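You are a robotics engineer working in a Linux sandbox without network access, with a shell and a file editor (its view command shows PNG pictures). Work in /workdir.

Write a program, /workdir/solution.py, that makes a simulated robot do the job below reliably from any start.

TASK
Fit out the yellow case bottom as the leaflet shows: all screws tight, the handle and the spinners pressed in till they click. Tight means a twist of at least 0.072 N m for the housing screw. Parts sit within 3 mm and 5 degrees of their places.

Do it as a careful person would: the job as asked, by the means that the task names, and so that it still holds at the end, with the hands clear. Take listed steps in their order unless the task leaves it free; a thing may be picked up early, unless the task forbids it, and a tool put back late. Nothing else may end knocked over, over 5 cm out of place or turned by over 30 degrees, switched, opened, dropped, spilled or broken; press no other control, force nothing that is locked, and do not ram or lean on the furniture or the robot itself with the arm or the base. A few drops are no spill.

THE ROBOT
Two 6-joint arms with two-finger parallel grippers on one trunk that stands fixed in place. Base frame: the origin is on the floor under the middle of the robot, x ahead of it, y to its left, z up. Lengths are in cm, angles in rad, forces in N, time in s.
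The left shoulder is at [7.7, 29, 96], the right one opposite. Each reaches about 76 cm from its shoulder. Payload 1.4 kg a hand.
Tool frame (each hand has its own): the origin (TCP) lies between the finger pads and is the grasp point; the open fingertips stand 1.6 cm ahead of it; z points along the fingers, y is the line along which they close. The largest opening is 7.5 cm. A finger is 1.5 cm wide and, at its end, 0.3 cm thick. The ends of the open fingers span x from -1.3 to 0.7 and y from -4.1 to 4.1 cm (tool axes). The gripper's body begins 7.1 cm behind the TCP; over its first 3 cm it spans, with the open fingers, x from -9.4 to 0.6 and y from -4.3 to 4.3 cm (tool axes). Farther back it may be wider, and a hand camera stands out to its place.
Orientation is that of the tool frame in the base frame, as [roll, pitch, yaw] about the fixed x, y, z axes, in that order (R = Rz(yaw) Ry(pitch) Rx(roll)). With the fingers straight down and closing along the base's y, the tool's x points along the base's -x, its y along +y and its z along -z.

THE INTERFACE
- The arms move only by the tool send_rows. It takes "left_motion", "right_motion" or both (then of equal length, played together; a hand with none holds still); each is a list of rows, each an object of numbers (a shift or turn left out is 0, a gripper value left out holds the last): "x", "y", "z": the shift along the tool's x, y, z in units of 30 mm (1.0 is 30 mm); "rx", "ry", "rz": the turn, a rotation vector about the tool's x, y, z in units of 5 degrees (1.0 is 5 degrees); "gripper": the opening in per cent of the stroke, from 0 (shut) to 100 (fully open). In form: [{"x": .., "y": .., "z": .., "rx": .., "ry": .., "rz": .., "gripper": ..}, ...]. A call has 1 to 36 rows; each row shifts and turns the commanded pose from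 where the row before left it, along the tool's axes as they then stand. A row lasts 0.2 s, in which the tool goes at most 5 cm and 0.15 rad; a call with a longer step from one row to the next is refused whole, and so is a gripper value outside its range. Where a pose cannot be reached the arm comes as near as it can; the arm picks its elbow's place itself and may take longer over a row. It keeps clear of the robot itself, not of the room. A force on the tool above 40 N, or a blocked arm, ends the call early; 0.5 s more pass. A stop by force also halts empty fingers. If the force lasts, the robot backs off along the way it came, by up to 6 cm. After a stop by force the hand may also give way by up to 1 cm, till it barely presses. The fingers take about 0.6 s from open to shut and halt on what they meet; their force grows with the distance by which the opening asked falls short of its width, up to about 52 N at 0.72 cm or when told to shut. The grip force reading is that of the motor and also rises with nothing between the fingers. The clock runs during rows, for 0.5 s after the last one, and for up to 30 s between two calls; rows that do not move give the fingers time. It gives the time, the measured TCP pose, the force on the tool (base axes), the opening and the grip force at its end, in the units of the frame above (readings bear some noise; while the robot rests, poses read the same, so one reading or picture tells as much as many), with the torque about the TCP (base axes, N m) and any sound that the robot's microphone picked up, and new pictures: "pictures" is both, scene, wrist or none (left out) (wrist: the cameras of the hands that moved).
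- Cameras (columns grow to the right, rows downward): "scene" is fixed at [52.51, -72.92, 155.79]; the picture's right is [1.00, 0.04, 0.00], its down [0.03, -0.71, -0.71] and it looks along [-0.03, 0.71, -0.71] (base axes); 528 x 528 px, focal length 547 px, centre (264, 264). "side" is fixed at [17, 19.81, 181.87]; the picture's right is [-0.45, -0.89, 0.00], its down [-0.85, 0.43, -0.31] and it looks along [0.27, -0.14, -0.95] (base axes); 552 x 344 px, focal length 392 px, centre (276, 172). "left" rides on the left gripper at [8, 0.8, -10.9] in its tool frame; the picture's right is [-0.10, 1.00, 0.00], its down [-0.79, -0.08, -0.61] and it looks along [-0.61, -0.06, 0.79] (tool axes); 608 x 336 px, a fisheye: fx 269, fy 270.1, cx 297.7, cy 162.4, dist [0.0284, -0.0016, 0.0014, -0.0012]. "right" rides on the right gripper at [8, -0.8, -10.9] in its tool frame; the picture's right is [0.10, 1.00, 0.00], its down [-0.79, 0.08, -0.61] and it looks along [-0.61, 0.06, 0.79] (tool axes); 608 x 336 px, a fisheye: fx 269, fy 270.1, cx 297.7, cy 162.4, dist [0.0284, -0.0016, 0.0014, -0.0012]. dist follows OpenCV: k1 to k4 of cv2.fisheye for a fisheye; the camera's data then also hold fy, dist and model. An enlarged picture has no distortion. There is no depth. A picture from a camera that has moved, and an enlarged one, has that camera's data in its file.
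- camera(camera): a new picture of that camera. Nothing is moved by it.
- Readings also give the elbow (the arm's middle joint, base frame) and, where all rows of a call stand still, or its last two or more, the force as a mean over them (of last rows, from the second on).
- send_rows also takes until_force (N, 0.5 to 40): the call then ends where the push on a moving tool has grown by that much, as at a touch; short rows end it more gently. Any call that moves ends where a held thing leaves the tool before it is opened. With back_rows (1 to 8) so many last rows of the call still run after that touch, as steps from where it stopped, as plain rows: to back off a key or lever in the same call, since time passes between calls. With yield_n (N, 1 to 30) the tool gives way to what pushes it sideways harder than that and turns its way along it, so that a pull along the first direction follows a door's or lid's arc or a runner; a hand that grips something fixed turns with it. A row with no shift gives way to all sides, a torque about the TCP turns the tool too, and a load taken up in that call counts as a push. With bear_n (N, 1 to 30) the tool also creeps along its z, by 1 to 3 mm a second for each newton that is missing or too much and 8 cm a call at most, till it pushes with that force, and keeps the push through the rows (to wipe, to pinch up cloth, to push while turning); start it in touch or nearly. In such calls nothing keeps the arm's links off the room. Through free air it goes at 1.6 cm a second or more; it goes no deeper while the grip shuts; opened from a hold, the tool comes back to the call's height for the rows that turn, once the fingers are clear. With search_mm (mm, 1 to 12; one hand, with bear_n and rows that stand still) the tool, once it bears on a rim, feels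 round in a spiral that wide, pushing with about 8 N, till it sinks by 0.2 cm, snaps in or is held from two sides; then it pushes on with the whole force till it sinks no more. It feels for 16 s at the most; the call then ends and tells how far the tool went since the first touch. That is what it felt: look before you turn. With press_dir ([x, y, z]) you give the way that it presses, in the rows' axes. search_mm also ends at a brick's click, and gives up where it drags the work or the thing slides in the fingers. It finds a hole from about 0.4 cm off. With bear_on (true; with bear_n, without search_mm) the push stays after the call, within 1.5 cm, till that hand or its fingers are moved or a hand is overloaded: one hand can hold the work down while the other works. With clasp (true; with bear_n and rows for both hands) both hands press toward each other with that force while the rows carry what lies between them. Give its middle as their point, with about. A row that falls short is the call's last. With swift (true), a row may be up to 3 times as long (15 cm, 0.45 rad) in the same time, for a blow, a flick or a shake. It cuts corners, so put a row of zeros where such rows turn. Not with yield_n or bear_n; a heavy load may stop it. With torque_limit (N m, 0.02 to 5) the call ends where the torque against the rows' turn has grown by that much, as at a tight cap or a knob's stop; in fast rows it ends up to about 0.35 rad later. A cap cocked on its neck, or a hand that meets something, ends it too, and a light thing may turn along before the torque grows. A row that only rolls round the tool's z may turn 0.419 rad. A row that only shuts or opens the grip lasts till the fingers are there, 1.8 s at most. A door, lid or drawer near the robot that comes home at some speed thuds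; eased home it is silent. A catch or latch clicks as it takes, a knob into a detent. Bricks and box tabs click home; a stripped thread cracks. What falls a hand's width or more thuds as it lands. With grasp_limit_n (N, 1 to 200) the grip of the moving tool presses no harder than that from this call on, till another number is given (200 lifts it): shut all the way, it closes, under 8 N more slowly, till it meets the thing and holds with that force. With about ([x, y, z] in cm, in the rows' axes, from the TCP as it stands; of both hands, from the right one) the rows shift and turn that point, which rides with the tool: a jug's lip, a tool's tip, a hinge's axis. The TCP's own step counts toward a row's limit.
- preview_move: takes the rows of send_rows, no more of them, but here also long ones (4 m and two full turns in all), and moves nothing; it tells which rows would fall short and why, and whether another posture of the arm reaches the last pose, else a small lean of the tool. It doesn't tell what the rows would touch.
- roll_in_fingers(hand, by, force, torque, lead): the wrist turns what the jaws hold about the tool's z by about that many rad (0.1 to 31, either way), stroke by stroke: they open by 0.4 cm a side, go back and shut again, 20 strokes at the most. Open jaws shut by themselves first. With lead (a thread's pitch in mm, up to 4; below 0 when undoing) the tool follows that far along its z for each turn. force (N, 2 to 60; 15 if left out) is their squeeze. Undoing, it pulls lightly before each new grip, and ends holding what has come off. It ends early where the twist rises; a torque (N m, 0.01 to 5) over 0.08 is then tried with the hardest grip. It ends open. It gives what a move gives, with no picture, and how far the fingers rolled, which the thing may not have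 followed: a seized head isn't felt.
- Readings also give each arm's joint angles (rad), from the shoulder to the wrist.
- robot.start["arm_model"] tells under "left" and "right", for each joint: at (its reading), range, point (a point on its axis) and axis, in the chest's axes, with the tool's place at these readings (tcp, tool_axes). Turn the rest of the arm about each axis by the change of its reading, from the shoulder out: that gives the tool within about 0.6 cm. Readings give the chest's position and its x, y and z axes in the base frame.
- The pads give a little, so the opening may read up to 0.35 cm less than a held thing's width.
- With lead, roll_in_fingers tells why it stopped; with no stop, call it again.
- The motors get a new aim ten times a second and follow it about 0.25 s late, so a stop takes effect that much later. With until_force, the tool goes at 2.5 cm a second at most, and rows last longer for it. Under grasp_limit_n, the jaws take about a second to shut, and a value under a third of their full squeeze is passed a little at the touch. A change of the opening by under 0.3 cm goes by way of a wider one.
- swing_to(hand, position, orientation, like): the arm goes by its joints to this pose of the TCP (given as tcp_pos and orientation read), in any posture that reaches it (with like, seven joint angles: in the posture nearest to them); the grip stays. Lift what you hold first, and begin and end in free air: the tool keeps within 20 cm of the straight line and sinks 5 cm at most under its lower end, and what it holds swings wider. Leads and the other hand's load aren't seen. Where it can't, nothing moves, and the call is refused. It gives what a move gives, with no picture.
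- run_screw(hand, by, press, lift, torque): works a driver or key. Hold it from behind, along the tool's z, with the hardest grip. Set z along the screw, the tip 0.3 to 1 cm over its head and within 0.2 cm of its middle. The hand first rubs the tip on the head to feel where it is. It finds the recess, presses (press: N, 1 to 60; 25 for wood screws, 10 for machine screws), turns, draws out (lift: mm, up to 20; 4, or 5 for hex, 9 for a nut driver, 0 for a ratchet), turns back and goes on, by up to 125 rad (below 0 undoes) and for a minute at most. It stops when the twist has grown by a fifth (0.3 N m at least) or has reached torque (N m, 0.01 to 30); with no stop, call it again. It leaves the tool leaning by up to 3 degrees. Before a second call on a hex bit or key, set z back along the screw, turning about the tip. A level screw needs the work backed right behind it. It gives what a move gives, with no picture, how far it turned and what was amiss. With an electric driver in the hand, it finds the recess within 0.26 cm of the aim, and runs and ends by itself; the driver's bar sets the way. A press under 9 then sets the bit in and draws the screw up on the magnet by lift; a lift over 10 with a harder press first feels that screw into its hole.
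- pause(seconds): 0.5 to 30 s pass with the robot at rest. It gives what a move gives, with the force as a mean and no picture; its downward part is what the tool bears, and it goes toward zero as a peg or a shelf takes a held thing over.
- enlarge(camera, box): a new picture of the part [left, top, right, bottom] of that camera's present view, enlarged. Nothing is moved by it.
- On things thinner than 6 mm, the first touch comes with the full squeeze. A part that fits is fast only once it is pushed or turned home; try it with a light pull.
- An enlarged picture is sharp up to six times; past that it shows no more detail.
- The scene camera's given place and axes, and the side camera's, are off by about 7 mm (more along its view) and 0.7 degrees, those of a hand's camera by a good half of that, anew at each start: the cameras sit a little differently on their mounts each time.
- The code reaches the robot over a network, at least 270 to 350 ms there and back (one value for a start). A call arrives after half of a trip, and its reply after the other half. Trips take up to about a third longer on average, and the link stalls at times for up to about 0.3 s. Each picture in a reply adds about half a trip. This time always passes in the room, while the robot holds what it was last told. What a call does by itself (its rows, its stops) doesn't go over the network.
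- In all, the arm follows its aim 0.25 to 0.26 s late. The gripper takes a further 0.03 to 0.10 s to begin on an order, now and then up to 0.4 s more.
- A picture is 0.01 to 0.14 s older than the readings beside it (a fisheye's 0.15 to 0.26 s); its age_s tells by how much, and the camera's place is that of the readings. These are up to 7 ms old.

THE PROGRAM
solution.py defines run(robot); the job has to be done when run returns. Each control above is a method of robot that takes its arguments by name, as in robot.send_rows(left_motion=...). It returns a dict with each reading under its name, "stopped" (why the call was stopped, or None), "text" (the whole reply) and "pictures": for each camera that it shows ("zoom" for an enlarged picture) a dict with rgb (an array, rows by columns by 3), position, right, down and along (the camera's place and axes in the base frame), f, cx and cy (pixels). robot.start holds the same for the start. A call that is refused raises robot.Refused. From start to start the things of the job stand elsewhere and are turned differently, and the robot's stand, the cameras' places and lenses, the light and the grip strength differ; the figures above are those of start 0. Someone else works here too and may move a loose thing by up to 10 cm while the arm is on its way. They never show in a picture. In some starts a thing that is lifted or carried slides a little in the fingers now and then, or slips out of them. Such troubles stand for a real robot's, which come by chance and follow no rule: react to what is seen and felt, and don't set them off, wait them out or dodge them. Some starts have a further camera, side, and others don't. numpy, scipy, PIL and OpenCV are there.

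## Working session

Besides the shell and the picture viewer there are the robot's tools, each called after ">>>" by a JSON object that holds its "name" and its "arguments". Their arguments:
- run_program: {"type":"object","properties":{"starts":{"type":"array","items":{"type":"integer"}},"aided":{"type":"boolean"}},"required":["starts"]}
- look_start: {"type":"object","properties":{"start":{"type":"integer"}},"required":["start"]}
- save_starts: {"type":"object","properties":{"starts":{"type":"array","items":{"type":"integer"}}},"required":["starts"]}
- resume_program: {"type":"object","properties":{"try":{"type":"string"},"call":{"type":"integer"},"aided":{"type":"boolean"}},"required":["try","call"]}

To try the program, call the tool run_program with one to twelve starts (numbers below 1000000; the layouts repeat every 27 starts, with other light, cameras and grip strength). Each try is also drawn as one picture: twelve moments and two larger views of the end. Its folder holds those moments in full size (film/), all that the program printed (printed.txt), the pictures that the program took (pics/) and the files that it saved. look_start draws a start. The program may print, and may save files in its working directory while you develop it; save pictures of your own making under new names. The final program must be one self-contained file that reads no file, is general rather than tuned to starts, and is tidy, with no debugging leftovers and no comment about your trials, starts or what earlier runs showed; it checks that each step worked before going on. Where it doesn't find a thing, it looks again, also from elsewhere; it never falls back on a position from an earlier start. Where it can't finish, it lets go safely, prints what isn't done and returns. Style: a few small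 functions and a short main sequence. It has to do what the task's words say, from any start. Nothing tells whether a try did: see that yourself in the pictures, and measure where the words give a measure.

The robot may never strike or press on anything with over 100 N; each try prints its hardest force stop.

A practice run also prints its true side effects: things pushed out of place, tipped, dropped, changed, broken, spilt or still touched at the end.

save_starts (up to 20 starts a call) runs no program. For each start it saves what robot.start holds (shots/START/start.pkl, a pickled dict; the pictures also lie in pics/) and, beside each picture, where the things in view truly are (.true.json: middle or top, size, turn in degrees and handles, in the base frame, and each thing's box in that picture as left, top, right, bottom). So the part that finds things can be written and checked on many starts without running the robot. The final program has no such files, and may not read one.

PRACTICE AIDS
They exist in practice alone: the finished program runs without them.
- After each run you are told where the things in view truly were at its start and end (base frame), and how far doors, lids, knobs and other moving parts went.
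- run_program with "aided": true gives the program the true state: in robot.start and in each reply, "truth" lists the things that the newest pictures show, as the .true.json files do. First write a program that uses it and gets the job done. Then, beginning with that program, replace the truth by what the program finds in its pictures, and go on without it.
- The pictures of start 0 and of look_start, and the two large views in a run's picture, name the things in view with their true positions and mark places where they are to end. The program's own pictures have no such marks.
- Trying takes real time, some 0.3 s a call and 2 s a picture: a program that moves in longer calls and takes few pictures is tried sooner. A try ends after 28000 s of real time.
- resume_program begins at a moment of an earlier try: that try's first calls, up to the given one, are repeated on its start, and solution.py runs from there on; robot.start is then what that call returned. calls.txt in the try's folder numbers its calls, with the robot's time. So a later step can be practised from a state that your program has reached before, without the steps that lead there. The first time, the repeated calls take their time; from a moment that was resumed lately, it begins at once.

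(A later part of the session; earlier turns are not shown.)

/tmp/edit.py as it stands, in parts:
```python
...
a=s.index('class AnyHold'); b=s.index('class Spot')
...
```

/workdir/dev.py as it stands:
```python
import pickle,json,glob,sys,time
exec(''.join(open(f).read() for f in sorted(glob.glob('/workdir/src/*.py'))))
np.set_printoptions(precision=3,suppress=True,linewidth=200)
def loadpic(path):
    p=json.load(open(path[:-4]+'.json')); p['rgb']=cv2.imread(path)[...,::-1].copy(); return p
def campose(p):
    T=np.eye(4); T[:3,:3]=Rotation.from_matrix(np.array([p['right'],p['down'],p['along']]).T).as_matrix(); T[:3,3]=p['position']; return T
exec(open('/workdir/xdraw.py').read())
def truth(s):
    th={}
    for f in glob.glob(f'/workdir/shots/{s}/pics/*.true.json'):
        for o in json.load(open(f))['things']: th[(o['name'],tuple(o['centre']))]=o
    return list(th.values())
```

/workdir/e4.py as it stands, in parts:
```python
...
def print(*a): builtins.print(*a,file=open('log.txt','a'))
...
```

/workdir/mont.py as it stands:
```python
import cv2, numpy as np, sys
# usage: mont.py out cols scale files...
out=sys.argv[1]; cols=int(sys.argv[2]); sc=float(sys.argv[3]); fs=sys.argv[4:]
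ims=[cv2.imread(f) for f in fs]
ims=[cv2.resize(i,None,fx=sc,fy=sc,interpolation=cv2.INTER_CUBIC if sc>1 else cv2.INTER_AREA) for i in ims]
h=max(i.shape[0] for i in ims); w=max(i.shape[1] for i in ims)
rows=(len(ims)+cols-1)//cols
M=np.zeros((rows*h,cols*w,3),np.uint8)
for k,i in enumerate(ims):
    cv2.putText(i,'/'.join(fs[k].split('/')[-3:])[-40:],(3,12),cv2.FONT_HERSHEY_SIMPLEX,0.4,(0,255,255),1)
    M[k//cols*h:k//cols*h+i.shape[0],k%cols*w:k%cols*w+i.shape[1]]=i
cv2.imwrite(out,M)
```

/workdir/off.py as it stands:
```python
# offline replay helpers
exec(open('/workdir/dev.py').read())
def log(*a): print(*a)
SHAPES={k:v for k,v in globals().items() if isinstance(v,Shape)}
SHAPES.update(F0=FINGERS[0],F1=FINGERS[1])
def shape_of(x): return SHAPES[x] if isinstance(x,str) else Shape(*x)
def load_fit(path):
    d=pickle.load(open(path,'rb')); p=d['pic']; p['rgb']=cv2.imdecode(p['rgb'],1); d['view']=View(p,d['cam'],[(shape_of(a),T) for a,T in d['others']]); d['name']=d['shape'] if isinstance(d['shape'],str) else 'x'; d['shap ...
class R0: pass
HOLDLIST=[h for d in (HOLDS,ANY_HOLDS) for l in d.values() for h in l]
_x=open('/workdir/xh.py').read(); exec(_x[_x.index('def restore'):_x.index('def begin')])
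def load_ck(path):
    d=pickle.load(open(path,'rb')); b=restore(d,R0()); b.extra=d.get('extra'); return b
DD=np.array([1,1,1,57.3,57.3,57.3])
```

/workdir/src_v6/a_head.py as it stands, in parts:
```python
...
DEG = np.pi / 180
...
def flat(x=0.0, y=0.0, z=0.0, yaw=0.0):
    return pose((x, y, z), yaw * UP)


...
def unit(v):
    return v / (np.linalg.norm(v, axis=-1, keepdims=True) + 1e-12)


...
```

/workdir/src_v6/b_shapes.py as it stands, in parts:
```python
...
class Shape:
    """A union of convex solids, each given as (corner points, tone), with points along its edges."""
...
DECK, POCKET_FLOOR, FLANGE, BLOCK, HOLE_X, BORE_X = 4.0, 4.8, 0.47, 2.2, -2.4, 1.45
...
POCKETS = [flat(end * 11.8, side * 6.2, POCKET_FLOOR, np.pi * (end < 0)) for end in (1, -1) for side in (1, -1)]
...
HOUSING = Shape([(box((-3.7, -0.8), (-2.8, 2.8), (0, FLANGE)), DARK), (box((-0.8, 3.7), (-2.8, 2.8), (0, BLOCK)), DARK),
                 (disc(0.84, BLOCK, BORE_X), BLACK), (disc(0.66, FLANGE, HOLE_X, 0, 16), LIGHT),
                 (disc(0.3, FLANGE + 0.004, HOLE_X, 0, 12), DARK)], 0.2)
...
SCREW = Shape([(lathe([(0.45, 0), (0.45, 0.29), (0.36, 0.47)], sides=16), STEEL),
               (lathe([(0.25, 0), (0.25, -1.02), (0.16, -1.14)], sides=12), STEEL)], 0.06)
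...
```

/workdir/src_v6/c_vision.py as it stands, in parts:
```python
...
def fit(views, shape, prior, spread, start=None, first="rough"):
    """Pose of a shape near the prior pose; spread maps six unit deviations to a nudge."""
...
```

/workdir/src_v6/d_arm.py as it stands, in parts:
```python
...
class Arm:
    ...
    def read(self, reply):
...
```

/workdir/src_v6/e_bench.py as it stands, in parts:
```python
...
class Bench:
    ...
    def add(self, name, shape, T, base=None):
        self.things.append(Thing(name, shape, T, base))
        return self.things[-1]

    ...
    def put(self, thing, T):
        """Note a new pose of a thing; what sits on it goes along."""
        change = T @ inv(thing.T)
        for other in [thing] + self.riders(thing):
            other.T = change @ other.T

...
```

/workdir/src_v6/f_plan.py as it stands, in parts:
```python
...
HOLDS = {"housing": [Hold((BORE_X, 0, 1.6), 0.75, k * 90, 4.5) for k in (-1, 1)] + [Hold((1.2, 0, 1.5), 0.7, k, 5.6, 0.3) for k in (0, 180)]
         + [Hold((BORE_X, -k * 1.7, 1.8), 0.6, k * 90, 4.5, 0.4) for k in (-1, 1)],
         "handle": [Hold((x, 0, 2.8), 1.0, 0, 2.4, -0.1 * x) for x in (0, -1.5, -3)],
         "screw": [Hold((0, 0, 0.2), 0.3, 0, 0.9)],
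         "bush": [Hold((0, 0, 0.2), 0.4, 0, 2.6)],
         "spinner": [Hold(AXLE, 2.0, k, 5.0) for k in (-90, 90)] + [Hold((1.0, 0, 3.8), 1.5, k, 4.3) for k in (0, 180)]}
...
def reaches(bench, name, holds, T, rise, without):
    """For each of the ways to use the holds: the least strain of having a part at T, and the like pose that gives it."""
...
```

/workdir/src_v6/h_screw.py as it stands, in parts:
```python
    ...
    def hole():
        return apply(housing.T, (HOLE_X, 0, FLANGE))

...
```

```bash
cd /workdir && R=runs/037_start; python3 mont.py pics/m.png 4 0.8 ${R}57/fit074.jpg ${R}57/fit334.jpg ${R}63/fit088.jpg ${R}69/fit239.jpg ${R}63/fit260.jpg ${R}63/fit263.jpg ${R}63/fit269.jpg ${R}63/fit272.jpg; for s in 57 69; do grep -B14 "TRUTH housing screw.* 3[12] \[" runs/037_start$s/log.txt | grep -v TEXT | cut -c1-150; echo; done
```

```text
   entered? [-0.09 -0.01  0.23 -0.51  1.19 -0.04] depth 0.47
   entered? [-0.09 -0.01  0.23 -0.51  1.19 -0.04] depth 0.47
    bear (0, 0, -3) [-0.08 -0.08  0.17  0.03  0.2  -0.08] F [ 0.  -0.2  2.9] w 0.79
   press 3 N: over seat 0.20 clicks 0
    bear (0, 0, -6) [-0.14 -0.06  0.1  -0.01  0.17 -0.05] F [0.9 0.4 6.6] w 0.79
   press 6 N: over seat 0.10 clicks 0
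    bear (0, 0, -1) [-0.02  0.05 -0.    0.08 -0.08 -0.  ] F [ 1.1  0.5 -0.3] w 0.79
   fit329 CASE t=2434 m=0.68 d [-0.09  0.09 -0.02 -0.05  0.04  0.12] sd [0.01 0.01 0.01] 0.2s
   fit330 HOUSING t=2434 m=0.65 d [-0.01  0.06 -0.04  0.27  0.07  0.28] sd [0.02 0.01 0.02] 0.2s
   fit331 SCREW t=2434 m=0.56 d [ 0.01 -0.01  0.01  0.35  0.16 -0.3 ] sd [0.07 0.07 0.06] 0.6s
    held screw change [ 0.01 -0.01  0.01  0.35  0.16 -0.3 ] w 0.79
  SEATED screw over seat 0.13 seen 0.18 clicks 0
    lift [-0.02  0.06 -0.06  0.09 -0.24  0.01] F [-1.2  0.1 -0.2] w 1.69
   TRUTH case bottom [56.1, 3.3, 76.6] -82.0 0 [74.0, 79.2]
   TRUTH housing screw [51.5, -6.7, 79.4] -50.0 31 [78.5, 80.4]
CHECKPOINT finish972 call 972 t 2439.5
tighten right tilt 23.99999999999999 [125.   5.]
   MOVED since reading 0.15 0.217
   fit332 CASE t=2448 m=0.78 d [ 0.25 -0.03  0.02 -0.04  0.15 -0.03] sd [0.02 0.01 0.02] 0.4s
   fit333 HOUSING t=2448 m=0.54 d [ 0.01 -0.01 -0.05  0.06  0.05  0.38] sd [0.01 0.01 0.02] 0.9s
   fit334 SCREW t=2448 m=0.25 d [-0.02 -0.02 -0.05 -0.78  1.5   0.  ] sd [0.03 0.03 0.05] 0.6s
TROUBLE the screw isn't where it was
CHECKPOINT trouble976 call 976 t 2448.3
FIND screw [50.95 -7.4  79.8 ]
   TRUTH case bottom [56.1, 3.3, 76.6] -82.0 0 [74.0, 79.2]
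   TRUTH housing screw [60.9, 13.5, 78.9] 156.0 0 [78.1, 79.7]
   TRUTH housing screw [48.6, 11.8, 78.9] 179.0 0 [78.1, 79.7]
   TRUTH housing screw [63.5, -5.1, 78.9] -149.0 0 [78.1, 79.7]
   TRUTH housing screw [51.5, -6.7, 79.4] -50.0 31 [78.5, 80.4]

    bear (0, 0, -3) [ 0.    0.21 -0.31  0.32  0.21  0.15] F [ 2.1 -0.5  1.9] w 0.78
   press 3 N: over seat -0.26 clicks 0
    bear (0, 0, -3) [ 0.1  -0.02  0.13  0.26  0.12 -0.02] F [0.5 0.  3.2] w 0.78
   press 3 N: over seat -0.33 clicks 0
    bear (0, 0, -6) [0.01 0.16 0.08 0.36 0.4  0.28] F [-1.3 -1.6  5.7] w 0.78
   press 6 N: over seat -0.45 clicks 0
    bear (0, 0, -1) [ 0.09 -0.09  0.21 -0.39 -0.1  -0.13] F [-0.8 -1.2  1.4] w 0.78
   fit234 CASE t=1880 m=0.70 d [-0.01  0.   -0.01  0.03  0.06 -0.06] sd [0.02 0.01 0.01] 0.2s
   fit235 HOUSING t=1880 m=0.60 d [ 0.05 -0.05 -0.01  0.02 -0.04 -0.02] sd [0.03 0.04 0.01] 0.2s
   fit236 SCREW t=1880 m=0.51 d [-0.    0.01 -0.11 -1.64 -2.94 -0.15] sd [0.1  0.06 0.01] 0.9s
    held screw change [-0.    0.01 -0.11 -1.63 -2.92 -0.15] w 0.78
  SEATED screw over seat -0.20 seen -0.28 clicks 0
    lift [-0.01 -0.1  -0.3  -0.17  0.31 -0.07] F [-1.3 -0.8 -0.8] w 1.66
   TRUTH case bottom [55.0, 0.5, 76.6] -92.0 0 [74.0, 79.2]
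   TRUTH housing screw [60.7, -8.9, 79.4] -110.0 32 [78.4, 80.4]
CHECKPOINT finish770 call 770 t 1886.5
tighten right tilt 29.99999999999999 [ 20. -20.]
   fit237 CASE t=1899 m=0.73 d [ 0.16 -0.26  0.18  0.05 -0.21  0.07] sd [0.03 0.01 0.03] 0.3s
   fit238 HOUSING t=1899 m=0.78 d [ 0.05  0.07 -0.05  0.1   0.45 -0.01] sd [0.02 0.01 0.01] 0.3s
   fit239 SCREW t=1899 m=0.15 d [ 0.01 -0.03 -0.15 -1.87 -1.26 -0.04] sd [0.04 0.02 0.04] 1.0s
TROUBLE the screw isn't where it was
CHECKPOINT trouble774 call 774 t 1898.9
FIND screw [ 61.08 -10.74  80.13]
   TRUTH case bottom [55.0, 0.5, 76.6] -92.0 0 [74.0, 79.2]
   TRUTH housing screw [61.6, 9.7, 78.9] -177.0 0 [78.1, 79.7]
   TRUTH housing screw [49.2, 10.1, 78.9] 153.0 0 [78.1, 79.7]
   TRUTH housing screw [60.7, -8.9, 79.4] -110.0 32 [78.4, 80.4]
```

View /workdir/pics/m.png

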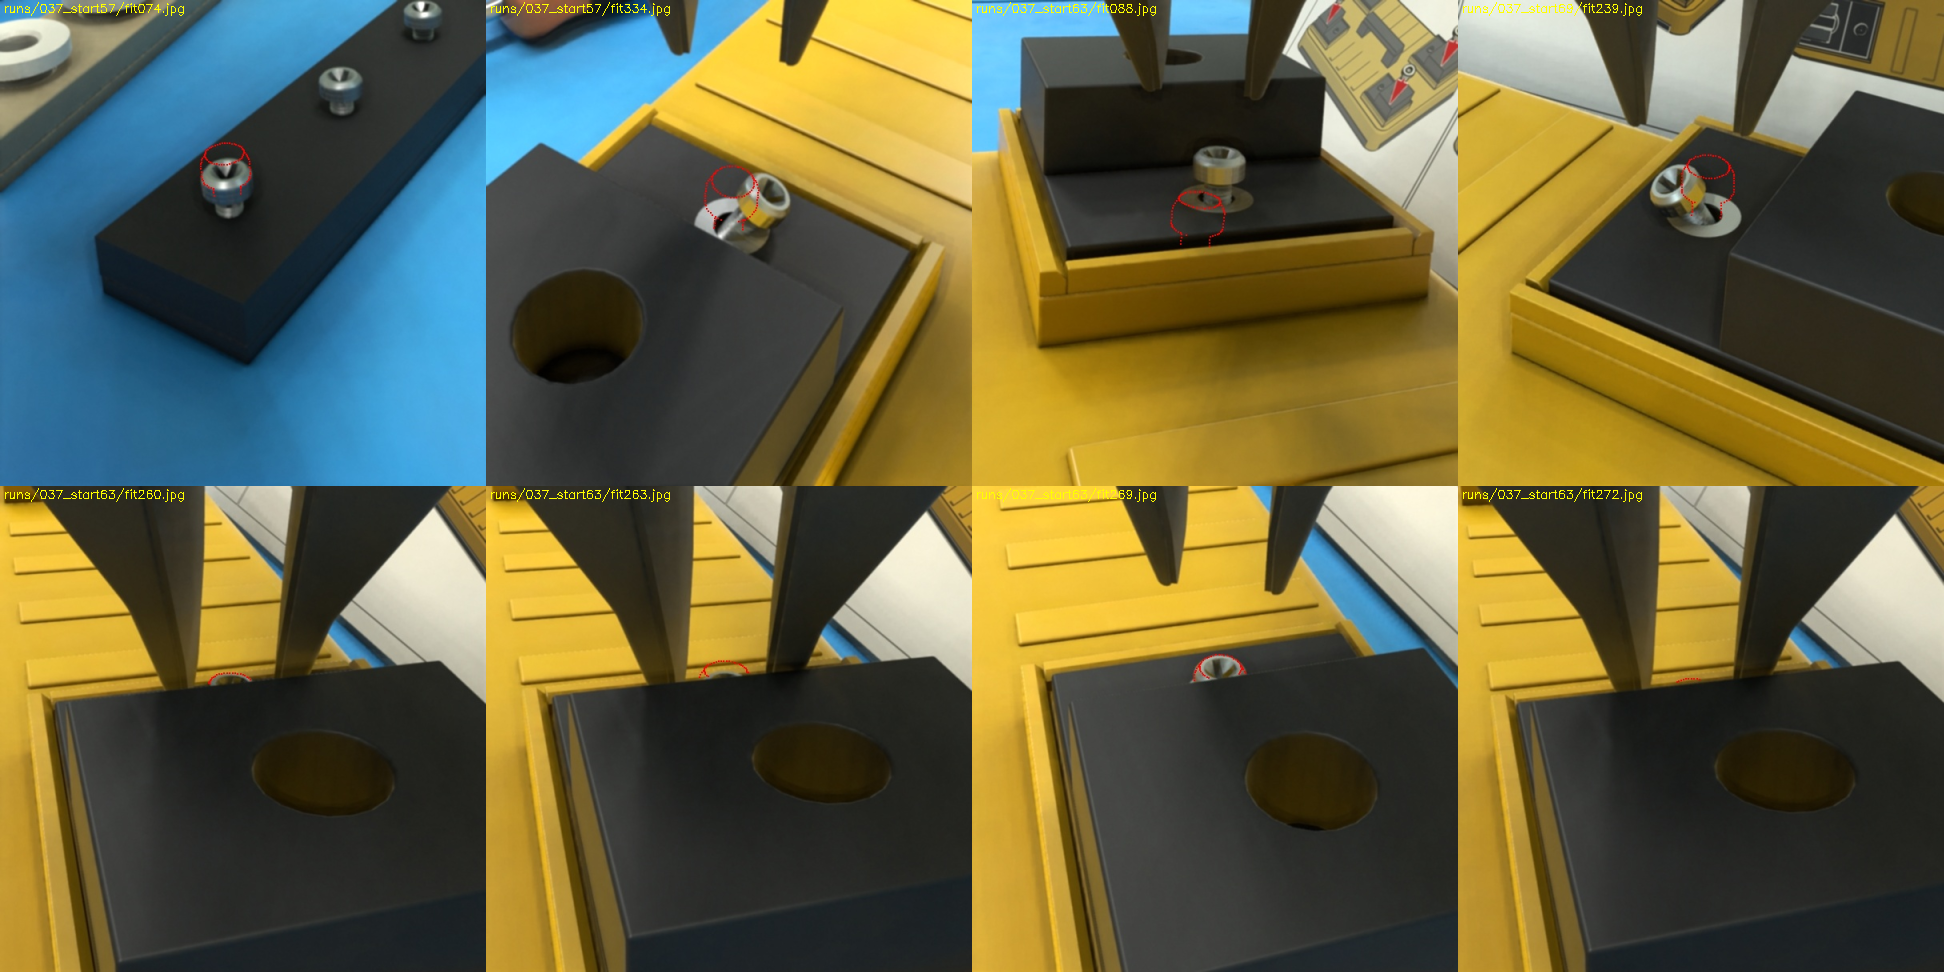

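```bash
cd /workdir && R=runs/037_start; grep -B42 "TRUTH housing screw.* 32 \[" ${R}69/log.txt | grep -v TEXT | head -30 | cut -c1-150; python3 mont.py pics/m.png 4 0.8 ${R}57/fit328.jpg ${R}57/fit331.jpg ${R}69/fit233.jpg ${R}69/fit236.jpg
```

```text
   fit226 SCREW t=1831 m=0.54 d [ 0.02  0.02 -0.02 -1.2   3.14  0.73] sd [0.1  0.01 0.05] 1.2s
    held screw change [ 0.02  0.02 -0.02 -1.19  3.12  0.73] w 0.78
  SEATED screw over seat 0.24 seen 0.24 clicks 0
TROUBLE the screw doesn't go home
CHECKPOINT trouble742 call 742 t 1831.2
    lift [ 0.   -0.07 -0.29 -0.09  0.18 -0.06] F [-3.6 -1.4 -0.8] w 0.78
   fit227 SCREW t=1840 m=0.66 d [ 0.02 -0.06  0.22  0.28 21.93 -1.43] sd [0.06 0.01 0.03] 0.2s
    held screw change [ 0.02 -0.06  0.22  0.28 21.82 -1.42] w 0.78
way on (array([ 60.98, -10.67,  80.05]), True)
   fit228 CASE t=1844 m=0.70 d [-0.05  0.21  0.16  0.04 -0.1  -0.12] sd [0.05 0.02 0.03] 0.3s
   fit229 HOUSING t=1844 m=0.83 d [ 0.01 -0.1  -0.    0.27  0.01 -0.11] sd [0.03 0.03 0.01] 0.3s
   fit230 SCREW t=1844 m=0.48 d [ 0.06 -0.07 -0.   -0.06 -5.13 -0.03] sd [0.08 0.05 0.01] 1.1s
    held screw change [ 0.06 -0.07 -0.   -0.06 -5.11 -0.03] w 0.78
    glide [ 0.01 -0.06 -0.05  0.08  0.3  -0.13] q2 0.96 F [-2.6 -2.3 -0.4]
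   fit231 CASE t=1851 m=0.75 d [ 0.   -0.14 -0.05 -0.    0.06  0.05] sd [0.03 0.02 0.02] 0.4s
   fit232 HOUSING t=1851 m=0.80 d [ 0.02 -0.1  -0.01  0.21  0.04 -0.16] sd [0.03 0.03 0.01] 0.3s
   fit233 SCREW t=1851 m=0.50 d [-0.02  0.03  0.04  1.47  1.08 -0.1 ] sd [0.08 0.05 0.02] 1.0s
    held screw change [-0.02  0.03  0.04  1.46  1.07 -0.1 ] w 0.78
    glide [-0.26 -0.18 -0.37 -0.3   0.47  0.14] q2 0.99 F [-0.8 -0.3 -0.8]
    glide [-0.11 -0.05 -0.13 -0.33  0.28  0.12] q2 0.98 F [-1.9 -1.4  0.3]
    glide [-0.06 -0.1  -0.17 -0.16 -0.09 -0.05] q2 0.99 F [-0.7 -0.2 -0.6]
    glide [-0.06  0.01  0.11  0.05 -0.09  0.06] q2 0.98 F [-1.2 -1.  -0.2]
    lower: left 1.41 -> 0.47 F [-2.4 -2.7  0.1]
    lower: left 0.47 -> 0.22 F [-3.5 -1.9  0. ]
    lower: left 0.22 -> 0.25 F [-0.9 -0.2 -0.5]
    lower: left 0.25 -> 0.18 F [0.  1.5 0.3]
   entered? [-0.01  0.04  0.25 -0.45  0.69  0.11] depth 0.47
   entered? [-0.01  0.04  0.25 -0.45  0.69  0.11] depth 0.47
    bear (0, 0, -3) [ 0.    0.21 -0.31  0.32  0.21  0.15] F [ 2.1 -0.5  1.9] w 0.78
   press 3 N: over seat -0.26 clicks 0
```

View /workdir/pics/m.png

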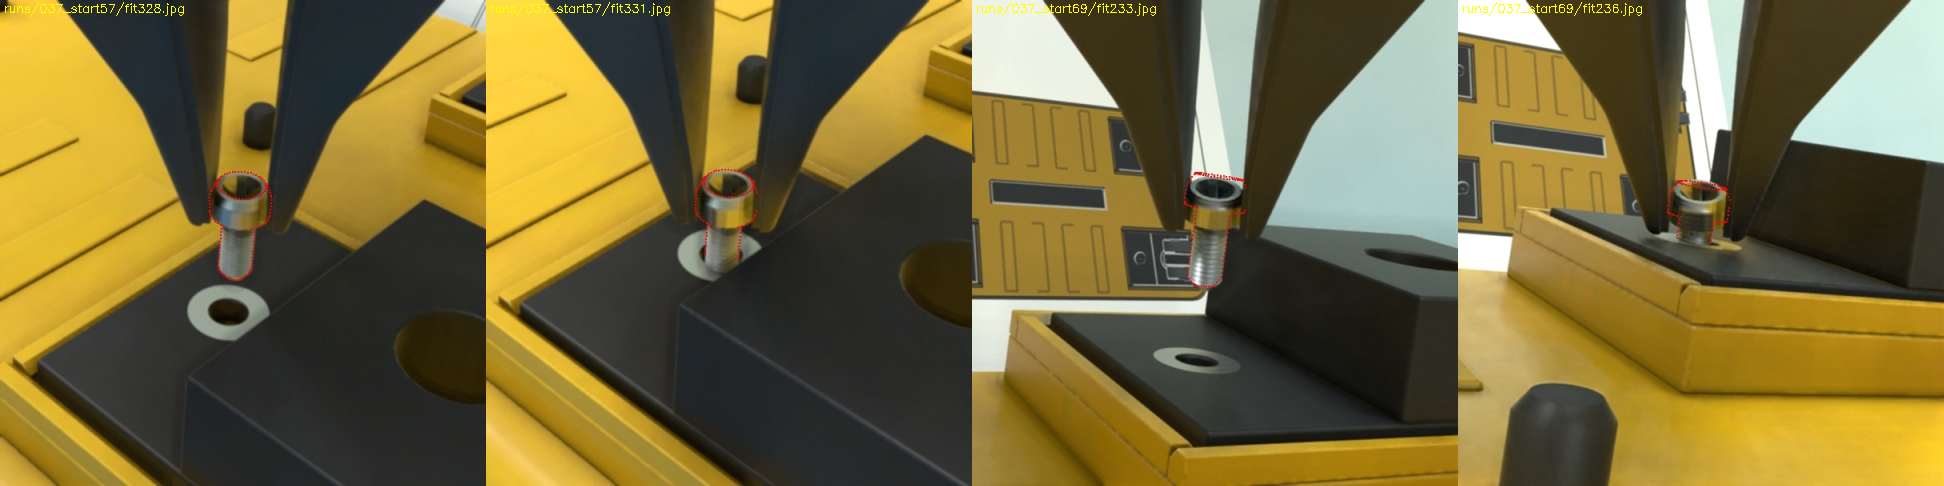

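```bash
cd /workdir && cat > t63.py <<'E'
__name__='x'; exec(open('/workdir/off.py').read())
import re,sys
k=float(sys.argv[1]); S2=Shape([(p*k,t) for p,t in SCREW.solids],0.06)
rows=[]
for s in (54,57,59,60,62,63,65,66,69,70):
    R=f'runs/037_start{s}/'; last={}
    for l in open(R+'log.txt'):
        m=re.match(r'\s+fit(\d+) (\w+)',l)
        if m: last[m[2]]=m[1]
        if 'SEATED screw' in l:
            H=pickle.load(open(R+f"fit{last['HOUSING']}.pkl",'rb')); d=load_fit(R+f"fit{last['SCREW']}.pkl")
            Th,T0=H['res'][0],d['res'][0]; eye=d['view'].eye; hole=Th@[-2.4,0,0,1]
            T=T0.copy(); T[:3,3]=eye+(T0[:3,3]-eye)*(1+0.5*(k-1))
            for _ in range(3): T,m,c=fit([d['view']],S2,T,d['spread'],None,(5,4,3))
            sight=hole[:3]-eye; a=unit(sight[:2]); b=np.array([-a[1],a[0]])
            o=[]
            for X,L in((T0,1.14),(T,1.14*k)):
                e=(X@[0,0,-L,1]-hole)[:3]; o+=[e[:2]@a,e[:2]@b,e[2]]
            rows.append(o+[m])
r=np.array(rows)
for name,sel in(('miss',r[:,2]>0.2),('floor',(r[:,2]<=0.15)&(r[:,2]>-0.2)),('deep',r[:,2]<=-0.2)):
    print(k,name,sel.sum(),'mean',r[sel].mean(0),'sd',r[sel].std(0))
print(np.sort(r[:,5]))
E
(python3 t63.py 0.986 > /tmp/a.txt &  python3 t63.py 1.0 > /tmp/b.txt; wait); cat /tmp/a.txt /tmp/b.txt; for s in 57 60 63 65 66; do grep -c MOVED runs/037_start$s/log.txt; done; grep -h STAGED runs/037_start*/log.txt | sort | awk '{print $2,$5,$7}' | tr '\n' ';'
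```

```text
0.986 miss 27 mean [-0.078  0.006  0.331 -0.189  0.007  0.419  0.548] sd [0.12  0.088 0.036 0.127 0.086 0.057 0.037]
0.986 floor 21 mean [ 0.089  0.012 -0.086  0.003  0.005 -0.023  0.53 ] sd [0.117 0.049 0.067 0.115 0.054 0.063 0.045]
0.986 deep 19 mean [ 0.204  0.017 -0.315  0.108  0.014 -0.254  0.585] sd [0.124 0.068 0.044 0.132 0.076 0.033 0.114]
[-0.307 -0.297 -0.29  -0.289 -0.285 -0.284 -0.262 -0.258 -0.253 -0.251 -0.25  -0.248 -0.245 -0.242 -0.24  -0.239 -0.236 -0.188 -0.172 -0.114 -0.111 -0.084 -0.077 -0.067 -0.066 -0.059 -0.047 -0.044
 -0.04  -0.036 -0.032 -0.032 -0.017 -0.007  0.007  0.011  0.034  0.04   0.126  0.127  0.255  0.275  0.307  0.336  0.341  0.349  0.365  0.387  0.387  0.393  0.417  0.424  0.43   0.435  0.436  0.437
  0.44   0.444  0.449  0.456  0.461  0.463  0.466  0.47   0.47   0.474  0.489  0.505]
1.0 miss 27 mean [-0.078  0.006  0.331 -0.07   0.008  0.329  0.558] sd [0.12  0.088 0.036 0.122 0.089 0.043 0.04 ]
1.0 floor 21 mean [ 0.089  0.012 -0.086  0.108  0.01  -0.093  0.527] sd [0.117 0.049 0.067 0.116 0.051 0.066 0.049]
1.0 deep 19 mean [ 0.204  0.017 -0.315  0.207  0.016 -0.315  0.583] sd [0.124 0.068 0.044 0.121 0.081 0.04  0.114]
[-0.376 -0.369 -0.363 -0.357 -0.35  -0.347 -0.328 -0.323 -0.319 -0.315 -0.307 -0.302 -0.299 -0.298 -0.296 -0.281 -0.279 -0.264 -0.209 -0.183 -0.18  -0.16  -0.151 -0.143 -0.131 -0.131 -0.122 -0.116
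 -0.112 -0.11  -0.109 -0.105 -0.082 -0.069 -0.065 -0.056 -0.054 -0.008  0.054  0.068  0.181  0.22   0.248  0.28   0.282  0.282  0.298  0.303  0.306  0.311  0.312  0.316  0.317  0.324  0.324  0.342
  0.343  0.345  0.347  0.362  0.365  0.365  0.366  0.377  0.378  0.381  0.391  0.392]
59
39
24
34
37
screw -0.03 0;screw 0.37 0;screw 0.40 0;spinner 0.20 0;spinner 0.24 0;spinner 0.32 0;spinner 0.33 0;spinner 0.35 0;spinner 0.37 0;spinner 0.40 0;spinner 0.42 0;spinner 0.43 0;spinner 0.44 0;spinner 0.45 0;spinner 0.45 0;spinner 0.46 0;spinner 0.46 0;spinner 0.47 0;spinner 0.49 0;spinner 0.49 0;spinner 0.80 0;spinner 1.22 0;
```

```bash
cd /workdir && for s in 62 70; do echo == $s; awk '/^INSTALL handle/{c++} c==1' runs/037_start$s/log.txt | grep -E "^(plan|TROUBLE|FIND|FOUND|CHECK|   cand|   TRUTH pull|   TRUTH .*handle|rake)" | cut -c1-150 | head -40; ls runs/037_start$s/lost*.jpg | head -14 | tr '\n' ' '; done
```

```text
== 62
rake handle [39.63 29.18 73.82] cost 17.07 left way [ 1.09 -6.2   0.  ] 0 tool z [ 0.2   0.04 -0.98]
FIND handle [40.43 25.03 73.8 ]
   TRUTH grab handle [39.1, 27.7, 75.6] -117.0 0 [74.0, 77.3]
FOUND upright [40.56 26.55 73.82] -119.02973331688432
rake handle [40.56 26.55 73.82] cost 17.07 left way [ 1.09 -6.2   0.  ] 0 tool z [ 0.2   0.04 -0.98]
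FIND handle [41.43 22.57 73.8 ]
   TRUTH grab handle [40.0, 25.3, 75.6] -125.0 0 [74.0, 77.3]
FOUND upright [41.37 24.09 73.82] 53.186975821157255
rake handle [41.37 24.09 73.82] cost 17.08 left way [ 1.09 -6.2   0.  ] 0 tool z [ 0.2   0.04 -0.98]
FIND handle [42.27 20.09 73.76]
   TRUTH grab handle [40.9, 23.0, 75.6] -135.0 0 [74.0, 77.3]
FOUND upright [42.16 21.68 73.82] -136.76409995118132
rake handle [42.16 21.68 73.82] cost 17.08 left way [ 1.09 -6.2   0.  ] 0 tool z [ 0.2   0.04 -0.98]
FIND handle [43.13 17.68 73.69]
   TRUTH grab handle [41.7, 20.2, 75.6] -150.0 0 [74.0, 77.3]
FOUND upright [42.76 18.92 73.82] -151.72508716364376
rake handle [42.76 18.92 73.82] cost 17.09 left way [-1.09 -6.2   0.  ] 0 tool z [ 0.3  -0.05 -0.95]
FIND handle [42.31 14.86 73.78]
   TRUTH grab handle [41.9, 17.8, 75.6] -160.0 0 [74.0, 77.3]
FOUND upright [43.06 16.42 73.82] 18.193592756903985
rake handle [43.06 16.42 73.82] cost 17.10 left way [-3.15 -5.46  0.  ] 0 tool z [ 0.27 -0.15 -0.95]
FIND handle [40.96 12.89 73.72]
   TRUTH grab handle [41.3, 15.6, 75.6] -168.0 0 [74.0, 77.3]
FOUND upright [42.4  14.38 73.82] 10.736702335537618
rake handle [42.4  14.38 73.82] cost 17.10 left way [-1.09 -6.2   0.  ] 0 tool z [ 0.3  -0.05 -0.95]
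FIND handle [41.84 10.18 73.68]
   TRUTH grab handle [42.3, 11.1, 75.6] -137.0 0 [74.0, 77.3]
FOUND upright [43.2   9.65 73.82] 41.31790623248115
rake handle [43.2   9.65 73.82] cost 17.17 left way [-3.15 -5.46  0.  ] 0 tool z [ 0.35 -0.2  -0.91]
FIND handle [41.3   6.19 73.83]
   TRUTH grab handle [39.1, 6.5, 75.6] -147.0 0 [74.0, 77.3]
FOUND upright [39.86  5.24 73.82] 31.13711059920085
rake handle [39.86  5.24 73.82] cost 17.10 left way [-1.09 -6.2   0.  ] 0 tool z [ 0.3  -0.05 -0.95]
FIND handle [39.39  1.05 73.73]
   TRUTH grab handle [38.7, 4.5, 75.6] -168.0 0 [74.0, 77.3]
FOUND upright [39.27  3.13 73.82] 9.681162969077471
rake handle [39.27  3.13 73.82] cost 17.10 left way [-3.15 -5.46  0.  ] 0 tool z [ 0.27 -0.15 -0.95]
FIND handle [37.39 -0.48 73.71]
FOUND upright [39.27  0.4  73.82] 22.39799124239571
rake handle [39.27  0.4  73.82] cost 17.12 left way [-3.15 -5.46  0.  ] 0 tool z [ 0.27 -0.15 -0.95]
runs/037_start62/lost1557.jpg runs/037_start62/lost1569.jpg runs/037_start62/lost1581.jpg runs/037_start62/lost1591.jpg runs/037_start62/lost1601.jpg runs/037_start62/lost1613.jpg runs/037_start62/lost1624.jpg runs/037_start62/lost1635.jpg runs/037_start62/lost1647.jpg runs/037_start62/lost1663.jpg runs/037_start62/lost1682.jpg runs/037_start62/lost1693.jpg runs/037_start62/lost1710.jpg runs/037_start62/lost1724.jpg == 70
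plan handle [43.07 36.   74.  ] -> [50.83  0.3  77.98] case  left Hold tilt 30 tool z [ 0.02  0.5  -0.87] [-0.07 -0.5  -0.86] incline 0.00 cost 5.43
CHECKPOINT handle1391 call 1391 t 3403.2
TROUBLE the handle isn't where it was
CHECKPOINT trouble1397 call 1397 t 3417.5
FIND handle [43.07 36.   74.  ]
   candidate 1.56 1.50 [40.15 34.26 75.03] lean 90
   candidate 1.09 1.11 [41.17 34.82 73.31] lean 20
   candidate 0.88 0.86 [41.44 34.92 76.91] lean 154
   candidate 0.85 0.86 [45.12 36.78 74.79] lean 87
   candidate 0.69 0.59 [42.87 35.74 75.32] lean 89
FOUND 3.06 [40.15 34.26 75.23] lean 90 by None
CHECKPOINT found1404 call 1404 t 3433.7
rake handle [40.15 34.26 75.23] cost 17.16 left way [ 2.72 -4.71  0.  ] 0 tool z [ 0.18  0.1  -0.98]
FIND handle [42.04 31.1  74.97]
FOUND upright [30.67  2.8  74.  ] 88.42573405221535
plan handle [30.67  2.8  74.  ] -> [56.3  -0.35 77.92] case goal right Hold tilt 42 tool z [ 0.02  0.67 -0.74] [ 0.07  0.66 -0.75] incline -0.00 cost 
CHECKPOINT handle1416 call 1416 t 3462.6
TROUBLE the handle isn't where it was
CHECKPOINT trouble1422 call 1422 t 3476.9
FIND handle [30.67  2.8  74.  ]
   candidate 0.77 0.69 [37.41  4.53 74.06] lean 4
   candidate 0.75 0.71 [37.36  6.27 73.86] lean 10
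   candidate 0.74 0.63 [31.04  0.26 74.23] lean 13
   candidate 0.65 0.66 [37.32  4.5  76.98] lean 174
   candidate 0.80 0.70 [29.95 -7.26 73.58] lean 11
   candidate 0.75 0.51 [30.45 -8.91 77.38] lean 176
   candidate 0.76 0.70 [37.16  6.32 73.62] lean 8
   candidate 0.68 0.75 [36.84  4.66 74.19] lean 3
   candidate 0.67 0.62 [37.38  4.49 76.88] lean 172
   candidate 0.81 0.66 [30.14 -1.75 74.07] lean 14
   candidate 0.80 0.63 [29.85 -2.35 77.27] lean 155
   candidate 0.73 0.28 [37.11  4.74 73.89] lean 6
   candidate 0.72 0.19 [36.91  6.28 73.94] lean 12
FOUND upright [44.09 31.29 74.  ] 120.69608049992436
plan handle [44.09 31.29 74.  ] -> [50.83  0.3  77.98] case  left Hold tilt 33 tool z [ 0.28 -0.47 -0.84] [-0.07 -0.55 -0.83] incline 0.00 cost 6.51
CHECKPOINT handle1454 call 1454 t 3565.6
TROUBLE the handle isn't where it was
CHECKPOINT trouble1456 call 1456 t 3572.3
FIND handle [44.09 31.29 74.  ]
   candidate 1.61 1.56 [42.93 30.42 75.02] lean 90
runs/037_start70/lost1399.jpg runs/037_start70/lost1414.jpg runs/037_start70/lost1428.jpg runs/037_start70/lost1434.jpg runs/037_start70/lost1440.jpg runs/037_start70/lost1446.jpg runs/037_start70/lost1452.jpg runs/037_start70/lost1458.jpg runs/037_start70/lost1471.jpg runs/037_start70/lost1486.jpg runs/037_start70/lost1500.jpg runs/037_start70/lost1515.jpg runs/037_start70/lost1529.jpg runs/037_start70/lost1543.jpg 
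```

```bash
cd /workdir && grep -E "^(plan handle|TROUBLE|INSTALL |   TRUTH case)" runs/037_start62/log.txt | tail -22 | cut -c1-170 | uniq; ls runs/037_start62/ck_*handle* runs/037_start62/ck_tr* | tr '\n' ' '; for f in runs/037_start*/log.txt; do grep -m1 "TRUTH case" $f; done; cat t19.py | head -30
```

```text
   TRUTH case bottom [58.8, 0.1, 76.6] -88.0 0 [74.0, 79.2]
TROUBLE the handle isn't where it was
   TRUTH case bottom [58.8, 0.1, 76.6] -88.0 0 [74.0, 79.2]
runs/037_start62/ck_trouble106.pkl runs/037_start62/ck_trouble113.pkl runs/037_start62/ck_trouble1280.pkl runs/037_start62/ck_trouble130.pkl runs/037_start62/ck_trouble1302.pkl runs/037_start62/ck_trouble1323.pkl runs/037_start62/ck_trouble1343.pkl runs/037_start62/ck_trouble147.pkl runs/037_start62/ck_trouble174.pkl runs/037_start62/ck_trouble1781.pkl runs/037_start62/ck_trouble711.pkl runs/037_start62/ck_trouble898.pkl runs/037_start62/ck_trouble922.pkl runs/037_start62/ck_trouble997.pkl    TRUTH case bottom [54.6, 3.3, 76.6] -92.0 0 [74.0, 79.2]
   TRUTH case bottom [57.3, 1.7, 76.6] -91.0 0 [74.0, 79.2]
   TRUTH case bottom [55.2, 2.4, 76.6] -83.0 0 [74.0, 79.2]
   TRUTH case bottom [56.1, 1.2, 76.6] -90.0 0 [74.0, 79.2]
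   TRUTH case bottom [54.7, 2.8, 76.6] -92.0 0 [74.0, 79.2]
   TRUTH case bottom [56.9, 1.0, 76.6] -90.0 0 [74.0, 79.2]
   TRUTH case bottom [54.6, -9.5, 76.6] -95.0 0 [74.0, 79.2]
   TRUTH case bottom [55.0, 2.2, 76.6] -89.0 0 [74.0, 79.2]
   TRUTH case bottom [55.3, 2.3, 76.6] -93.0 0 [74.0, 79.2]
   TRUTH case bottom [54.8, 2.0, 76.6] -86.0 0 [74.0, 79.2]
   TRUTH case bottom [54.6, -0.3, 76.6] -91.0 0 [74.0, 79.2]
   TRUTH case bottom [54.4, 2.6, 76.6] -90.0 0 [74.0, 79.2]
# plan the whole job on the true layouts
exec(open('dev.py').read())
def log(*a): print(*[('%.0f'%x if isinstance(x,float) else np.round(x) if isinstance(x,np.ndarray) else x) for x in a])
def true_bench(s):
    class R: start=pickle.load(open(f'/workdir/shots/{s}/start.pkl','rb'))
    b=Bench(R); th=truth(s); get=lambda n:[o for o in th if o['name']==n]
    P=lambda o,y=None:flat(*o['centre'][:2],74,(o['yaw'] if y is None else y)*DEG)
    c=get('case bottom')[0]; case=b.add('case',CASE,P(c,c['yaw']%180-180))
    for o in get('wheel housing'): b.add('housing',HOUSING,P(o))
    b.add('handle',HANDLE,P(get('grab handle')[0]) if get('grab handle') else flat(40,28,74,-1.6))
    for o in get('cross screwdriver'): b.add('screwdriver',DRIVER,P(o))
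    bs=np.array([o['centre'] for o in get('swivel bush')]); bs=bs[np.argsort(-bs[:,1])]; d=bs[-1]-bs[0]
    r=b.add('bush rack',BUSH_RACK,flat(*bs.mean(0)[:2],74,np.arctan2(d[1],d[0])))
    for T in BUSH_SLOTS: b.add('bush',BUSH,r.T@T,r)
    sc=get('screw rack') or get('housing screw'); r=b.add('screw rack',SCREW_RACK,flat(*(np.mean([o['centre'] for o in sc],axis=0)[:2] if sc else (38,-30)),74,-1.57))
    for T in SCREW_SLOTS: b.add('screw',SCREW,r.T@T,r)
    sp=get('twin spinner'); r=b.add('spinner rack',SPINNER_RACK,flat(*np.mean([o['centre'] for o in sp],axis=0)[:2],74,sp[0]['yaw']*DEG)@flat(-1.35))
    for T in SPINNER_SLOTS: b.add('spinner',SPINNER,r.T@T,r)
    return b,case
def free(b,name,spots,shape):
    return [s for s in spots if b.clearance(apply(raised(s.T,.2),shape.points[::5])[None],[s.base])[0]>0.1]
def bring(b,parts,goal,stands):
    for hop in range(5):
        part,arm,hold,tilt,spot,turn=plan(b,parts,goal,stands(parts))
        part.T,part.base,part.local=spot.T@turn,spot.base,spot.local@turn; N[0]+=1
        if spot is goal: return part
    raise Trouble('loop')
if __name__=='__main__':
  for s in map(int,sys.argv[1:]):
    print('START',s); b,case=true_bench(s); t=time.time(); N=[0]ls: cannot access 'runs/037_start62/ck_*handle*': No such file or directory
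```

```bash
cd /workdir && cat > t64.py <<'E'
__name__='x'; exec(open('/workdir/off.py').read())
import sys
log=lambda *a:None
b=load_ck('runs/037_start57/ck_survey.pkl'); b.setbacks=0
b.things=[t for t in b.things if t.name=='case']; case=b.things[0]; case.T=flat(55,0,74,-np.pi/2); b.table=74
hs=[b.add('housing',HOUSING,case.T@P,case) for P in POCKETS]
def best(name,T,rise,holds=None,without=[]):
    c,_=reaches(b,name,holds or HOLDS[name],T,rise,without); return c.min()
y,yaw=map(float,sys.argv[1:3])
for x in (55,56,57,58,59,60,61):
    b.put(case,flat(x,y,74,yaw*DEG))
    out=[best('handle',case.T@flat(z=DECK),1.9)]
    for name,loc,rise in(('housing',flat(),1.4),('screw',flat(HOLE_X,0,1.14),1.47),('bush',flat(BORE_X,0,BLOCK+.3),1.9),('spinner',flat(BORE_X,0,BLOCK+.4),2.8)):
        out+=[best(name,h.T@loc,rise,None,[h]*(name=='housing')) for h in hs if h.T[0,3]>x]
    print(x,y,yaw,'handle | housing | screw | bush | spinner',np.array(out))
E
(python3 t64.py 1 -90 > /tmp/a.txt & python3 t64.py 2.5 -84 > /tmp/b.txt; wait); cat /tmp/a.txt /tmp/b.txt; python3 - <<'E'
import json,glob,numpy as np
r=[]
for f in sorted(glob.glob('/workdir/shots/*/pics/*scene*.true.json')):
    d=json.load(open(f)); d=d if isinstance(d,list) else d.get('things',d.get('objects'))
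    for o in d:
        if o['name']=='case bottom': r.append((int(f.split('/')[3]),*o['centre'][:2],o['yaw']))
print(sorted(r))
E
```

```text
55 1.0 -90.0 handle | housing | screw | bush | spinner [1.199 0.55  0.513 0.648 0.603 0.852 0.818 0.611 0.575]
56 1.0 -90.0 handle | housing | screw | bush | spinner [1.532 0.611 0.563 0.711 0.655 0.901 0.871 0.682 0.629]
57 1.0 -90.0 handle | housing | screw | bush | spinner [1.901 0.67  0.622 0.781 0.724 0.961 0.918 0.748 0.699]
58 1.0 -90.0 handle | housing | screw | bush | spinner [2.435 0.761 0.69  0.867 0.792 1.027 0.989 0.84  0.778]
59 1.0 -90.0 handle | housing | screw | bush | spinner [3.326 0.844 0.778 0.967 0.89  1.109 1.051 0.94  0.867]
60 1.0 -90.0 handle | housing | screw | bush | spinner [  inf 0.996 0.878 1.097 0.986 1.194 1.145 1.053 0.99 ]
61 1.0 -90.0 handle | housing | screw | bush | spinner [  inf 1.131 1.025 1.371 1.141 1.319 1.231 1.229 1.1  ]
55 2.5 -84.0 handle | housing | screw | bush | spinner [0.856 0.659 0.431 0.761 0.52  0.961 0.575 0.746 0.487]
56 2.5 -84.0 handle | housing | screw | bush | spinner [1.01  0.749 0.473 0.833 0.559 1.026 0.787 0.836 0.53 ]
57 2.5 -84.0 handle | housing | screw | bush | spinner [1.226 0.824 0.527 0.937 0.616 1.107 0.825 0.933 0.584]
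58 2.5 -84.0 handle | housing | screw | bush | spinner [1.504 0.964 0.583 1.039 0.684 1.191 0.879 1.045 0.642]
59 2.5 -84.0 handle | housing | screw | bush | spinner [1.797 1.091 0.642 1.261 0.761 1.312 0.928 1.211 0.712]
60 2.5 -84.0 handle | housing | screw | bush | spinner [2.16  1.36  0.723 1.488 0.835 1.428 1.    1.365 0.8  ]
61 2.5 -84.0 handle | housing | screw | bush | spinner [2.797 1.505 0.809 1.814 0.943 1.633 1.066 1.564 0.889]
[(0, 54.6, 3.3, -92.0), (1, 57.4, 1.7, -91.0), (2, 56.5, 3.6, -90.0), (3, 55.2, 2.4, -83.0), (4, 56.1, 3.3, -93.0), (5, 56.1, 1.2, -90.0), (6, 54.7, 2.8, -92.0), (7, 56.7, 4.1, -94.0), (8, 56.9, 1.0, -90.0), (9, 54.6, -9.5, -95.0), (10, 55.1, 2.1, -84.0), (11, 55.0, 2.2, -89.0), (12, 55.2, 2.3, -93.0), (13, 55.7, 1.4, -92.0), (14, 54.7, 2.1, -85.0), (15, 54.6, -0.3, -91.0), (16, 54.4, 2.6, -90.0)]
```

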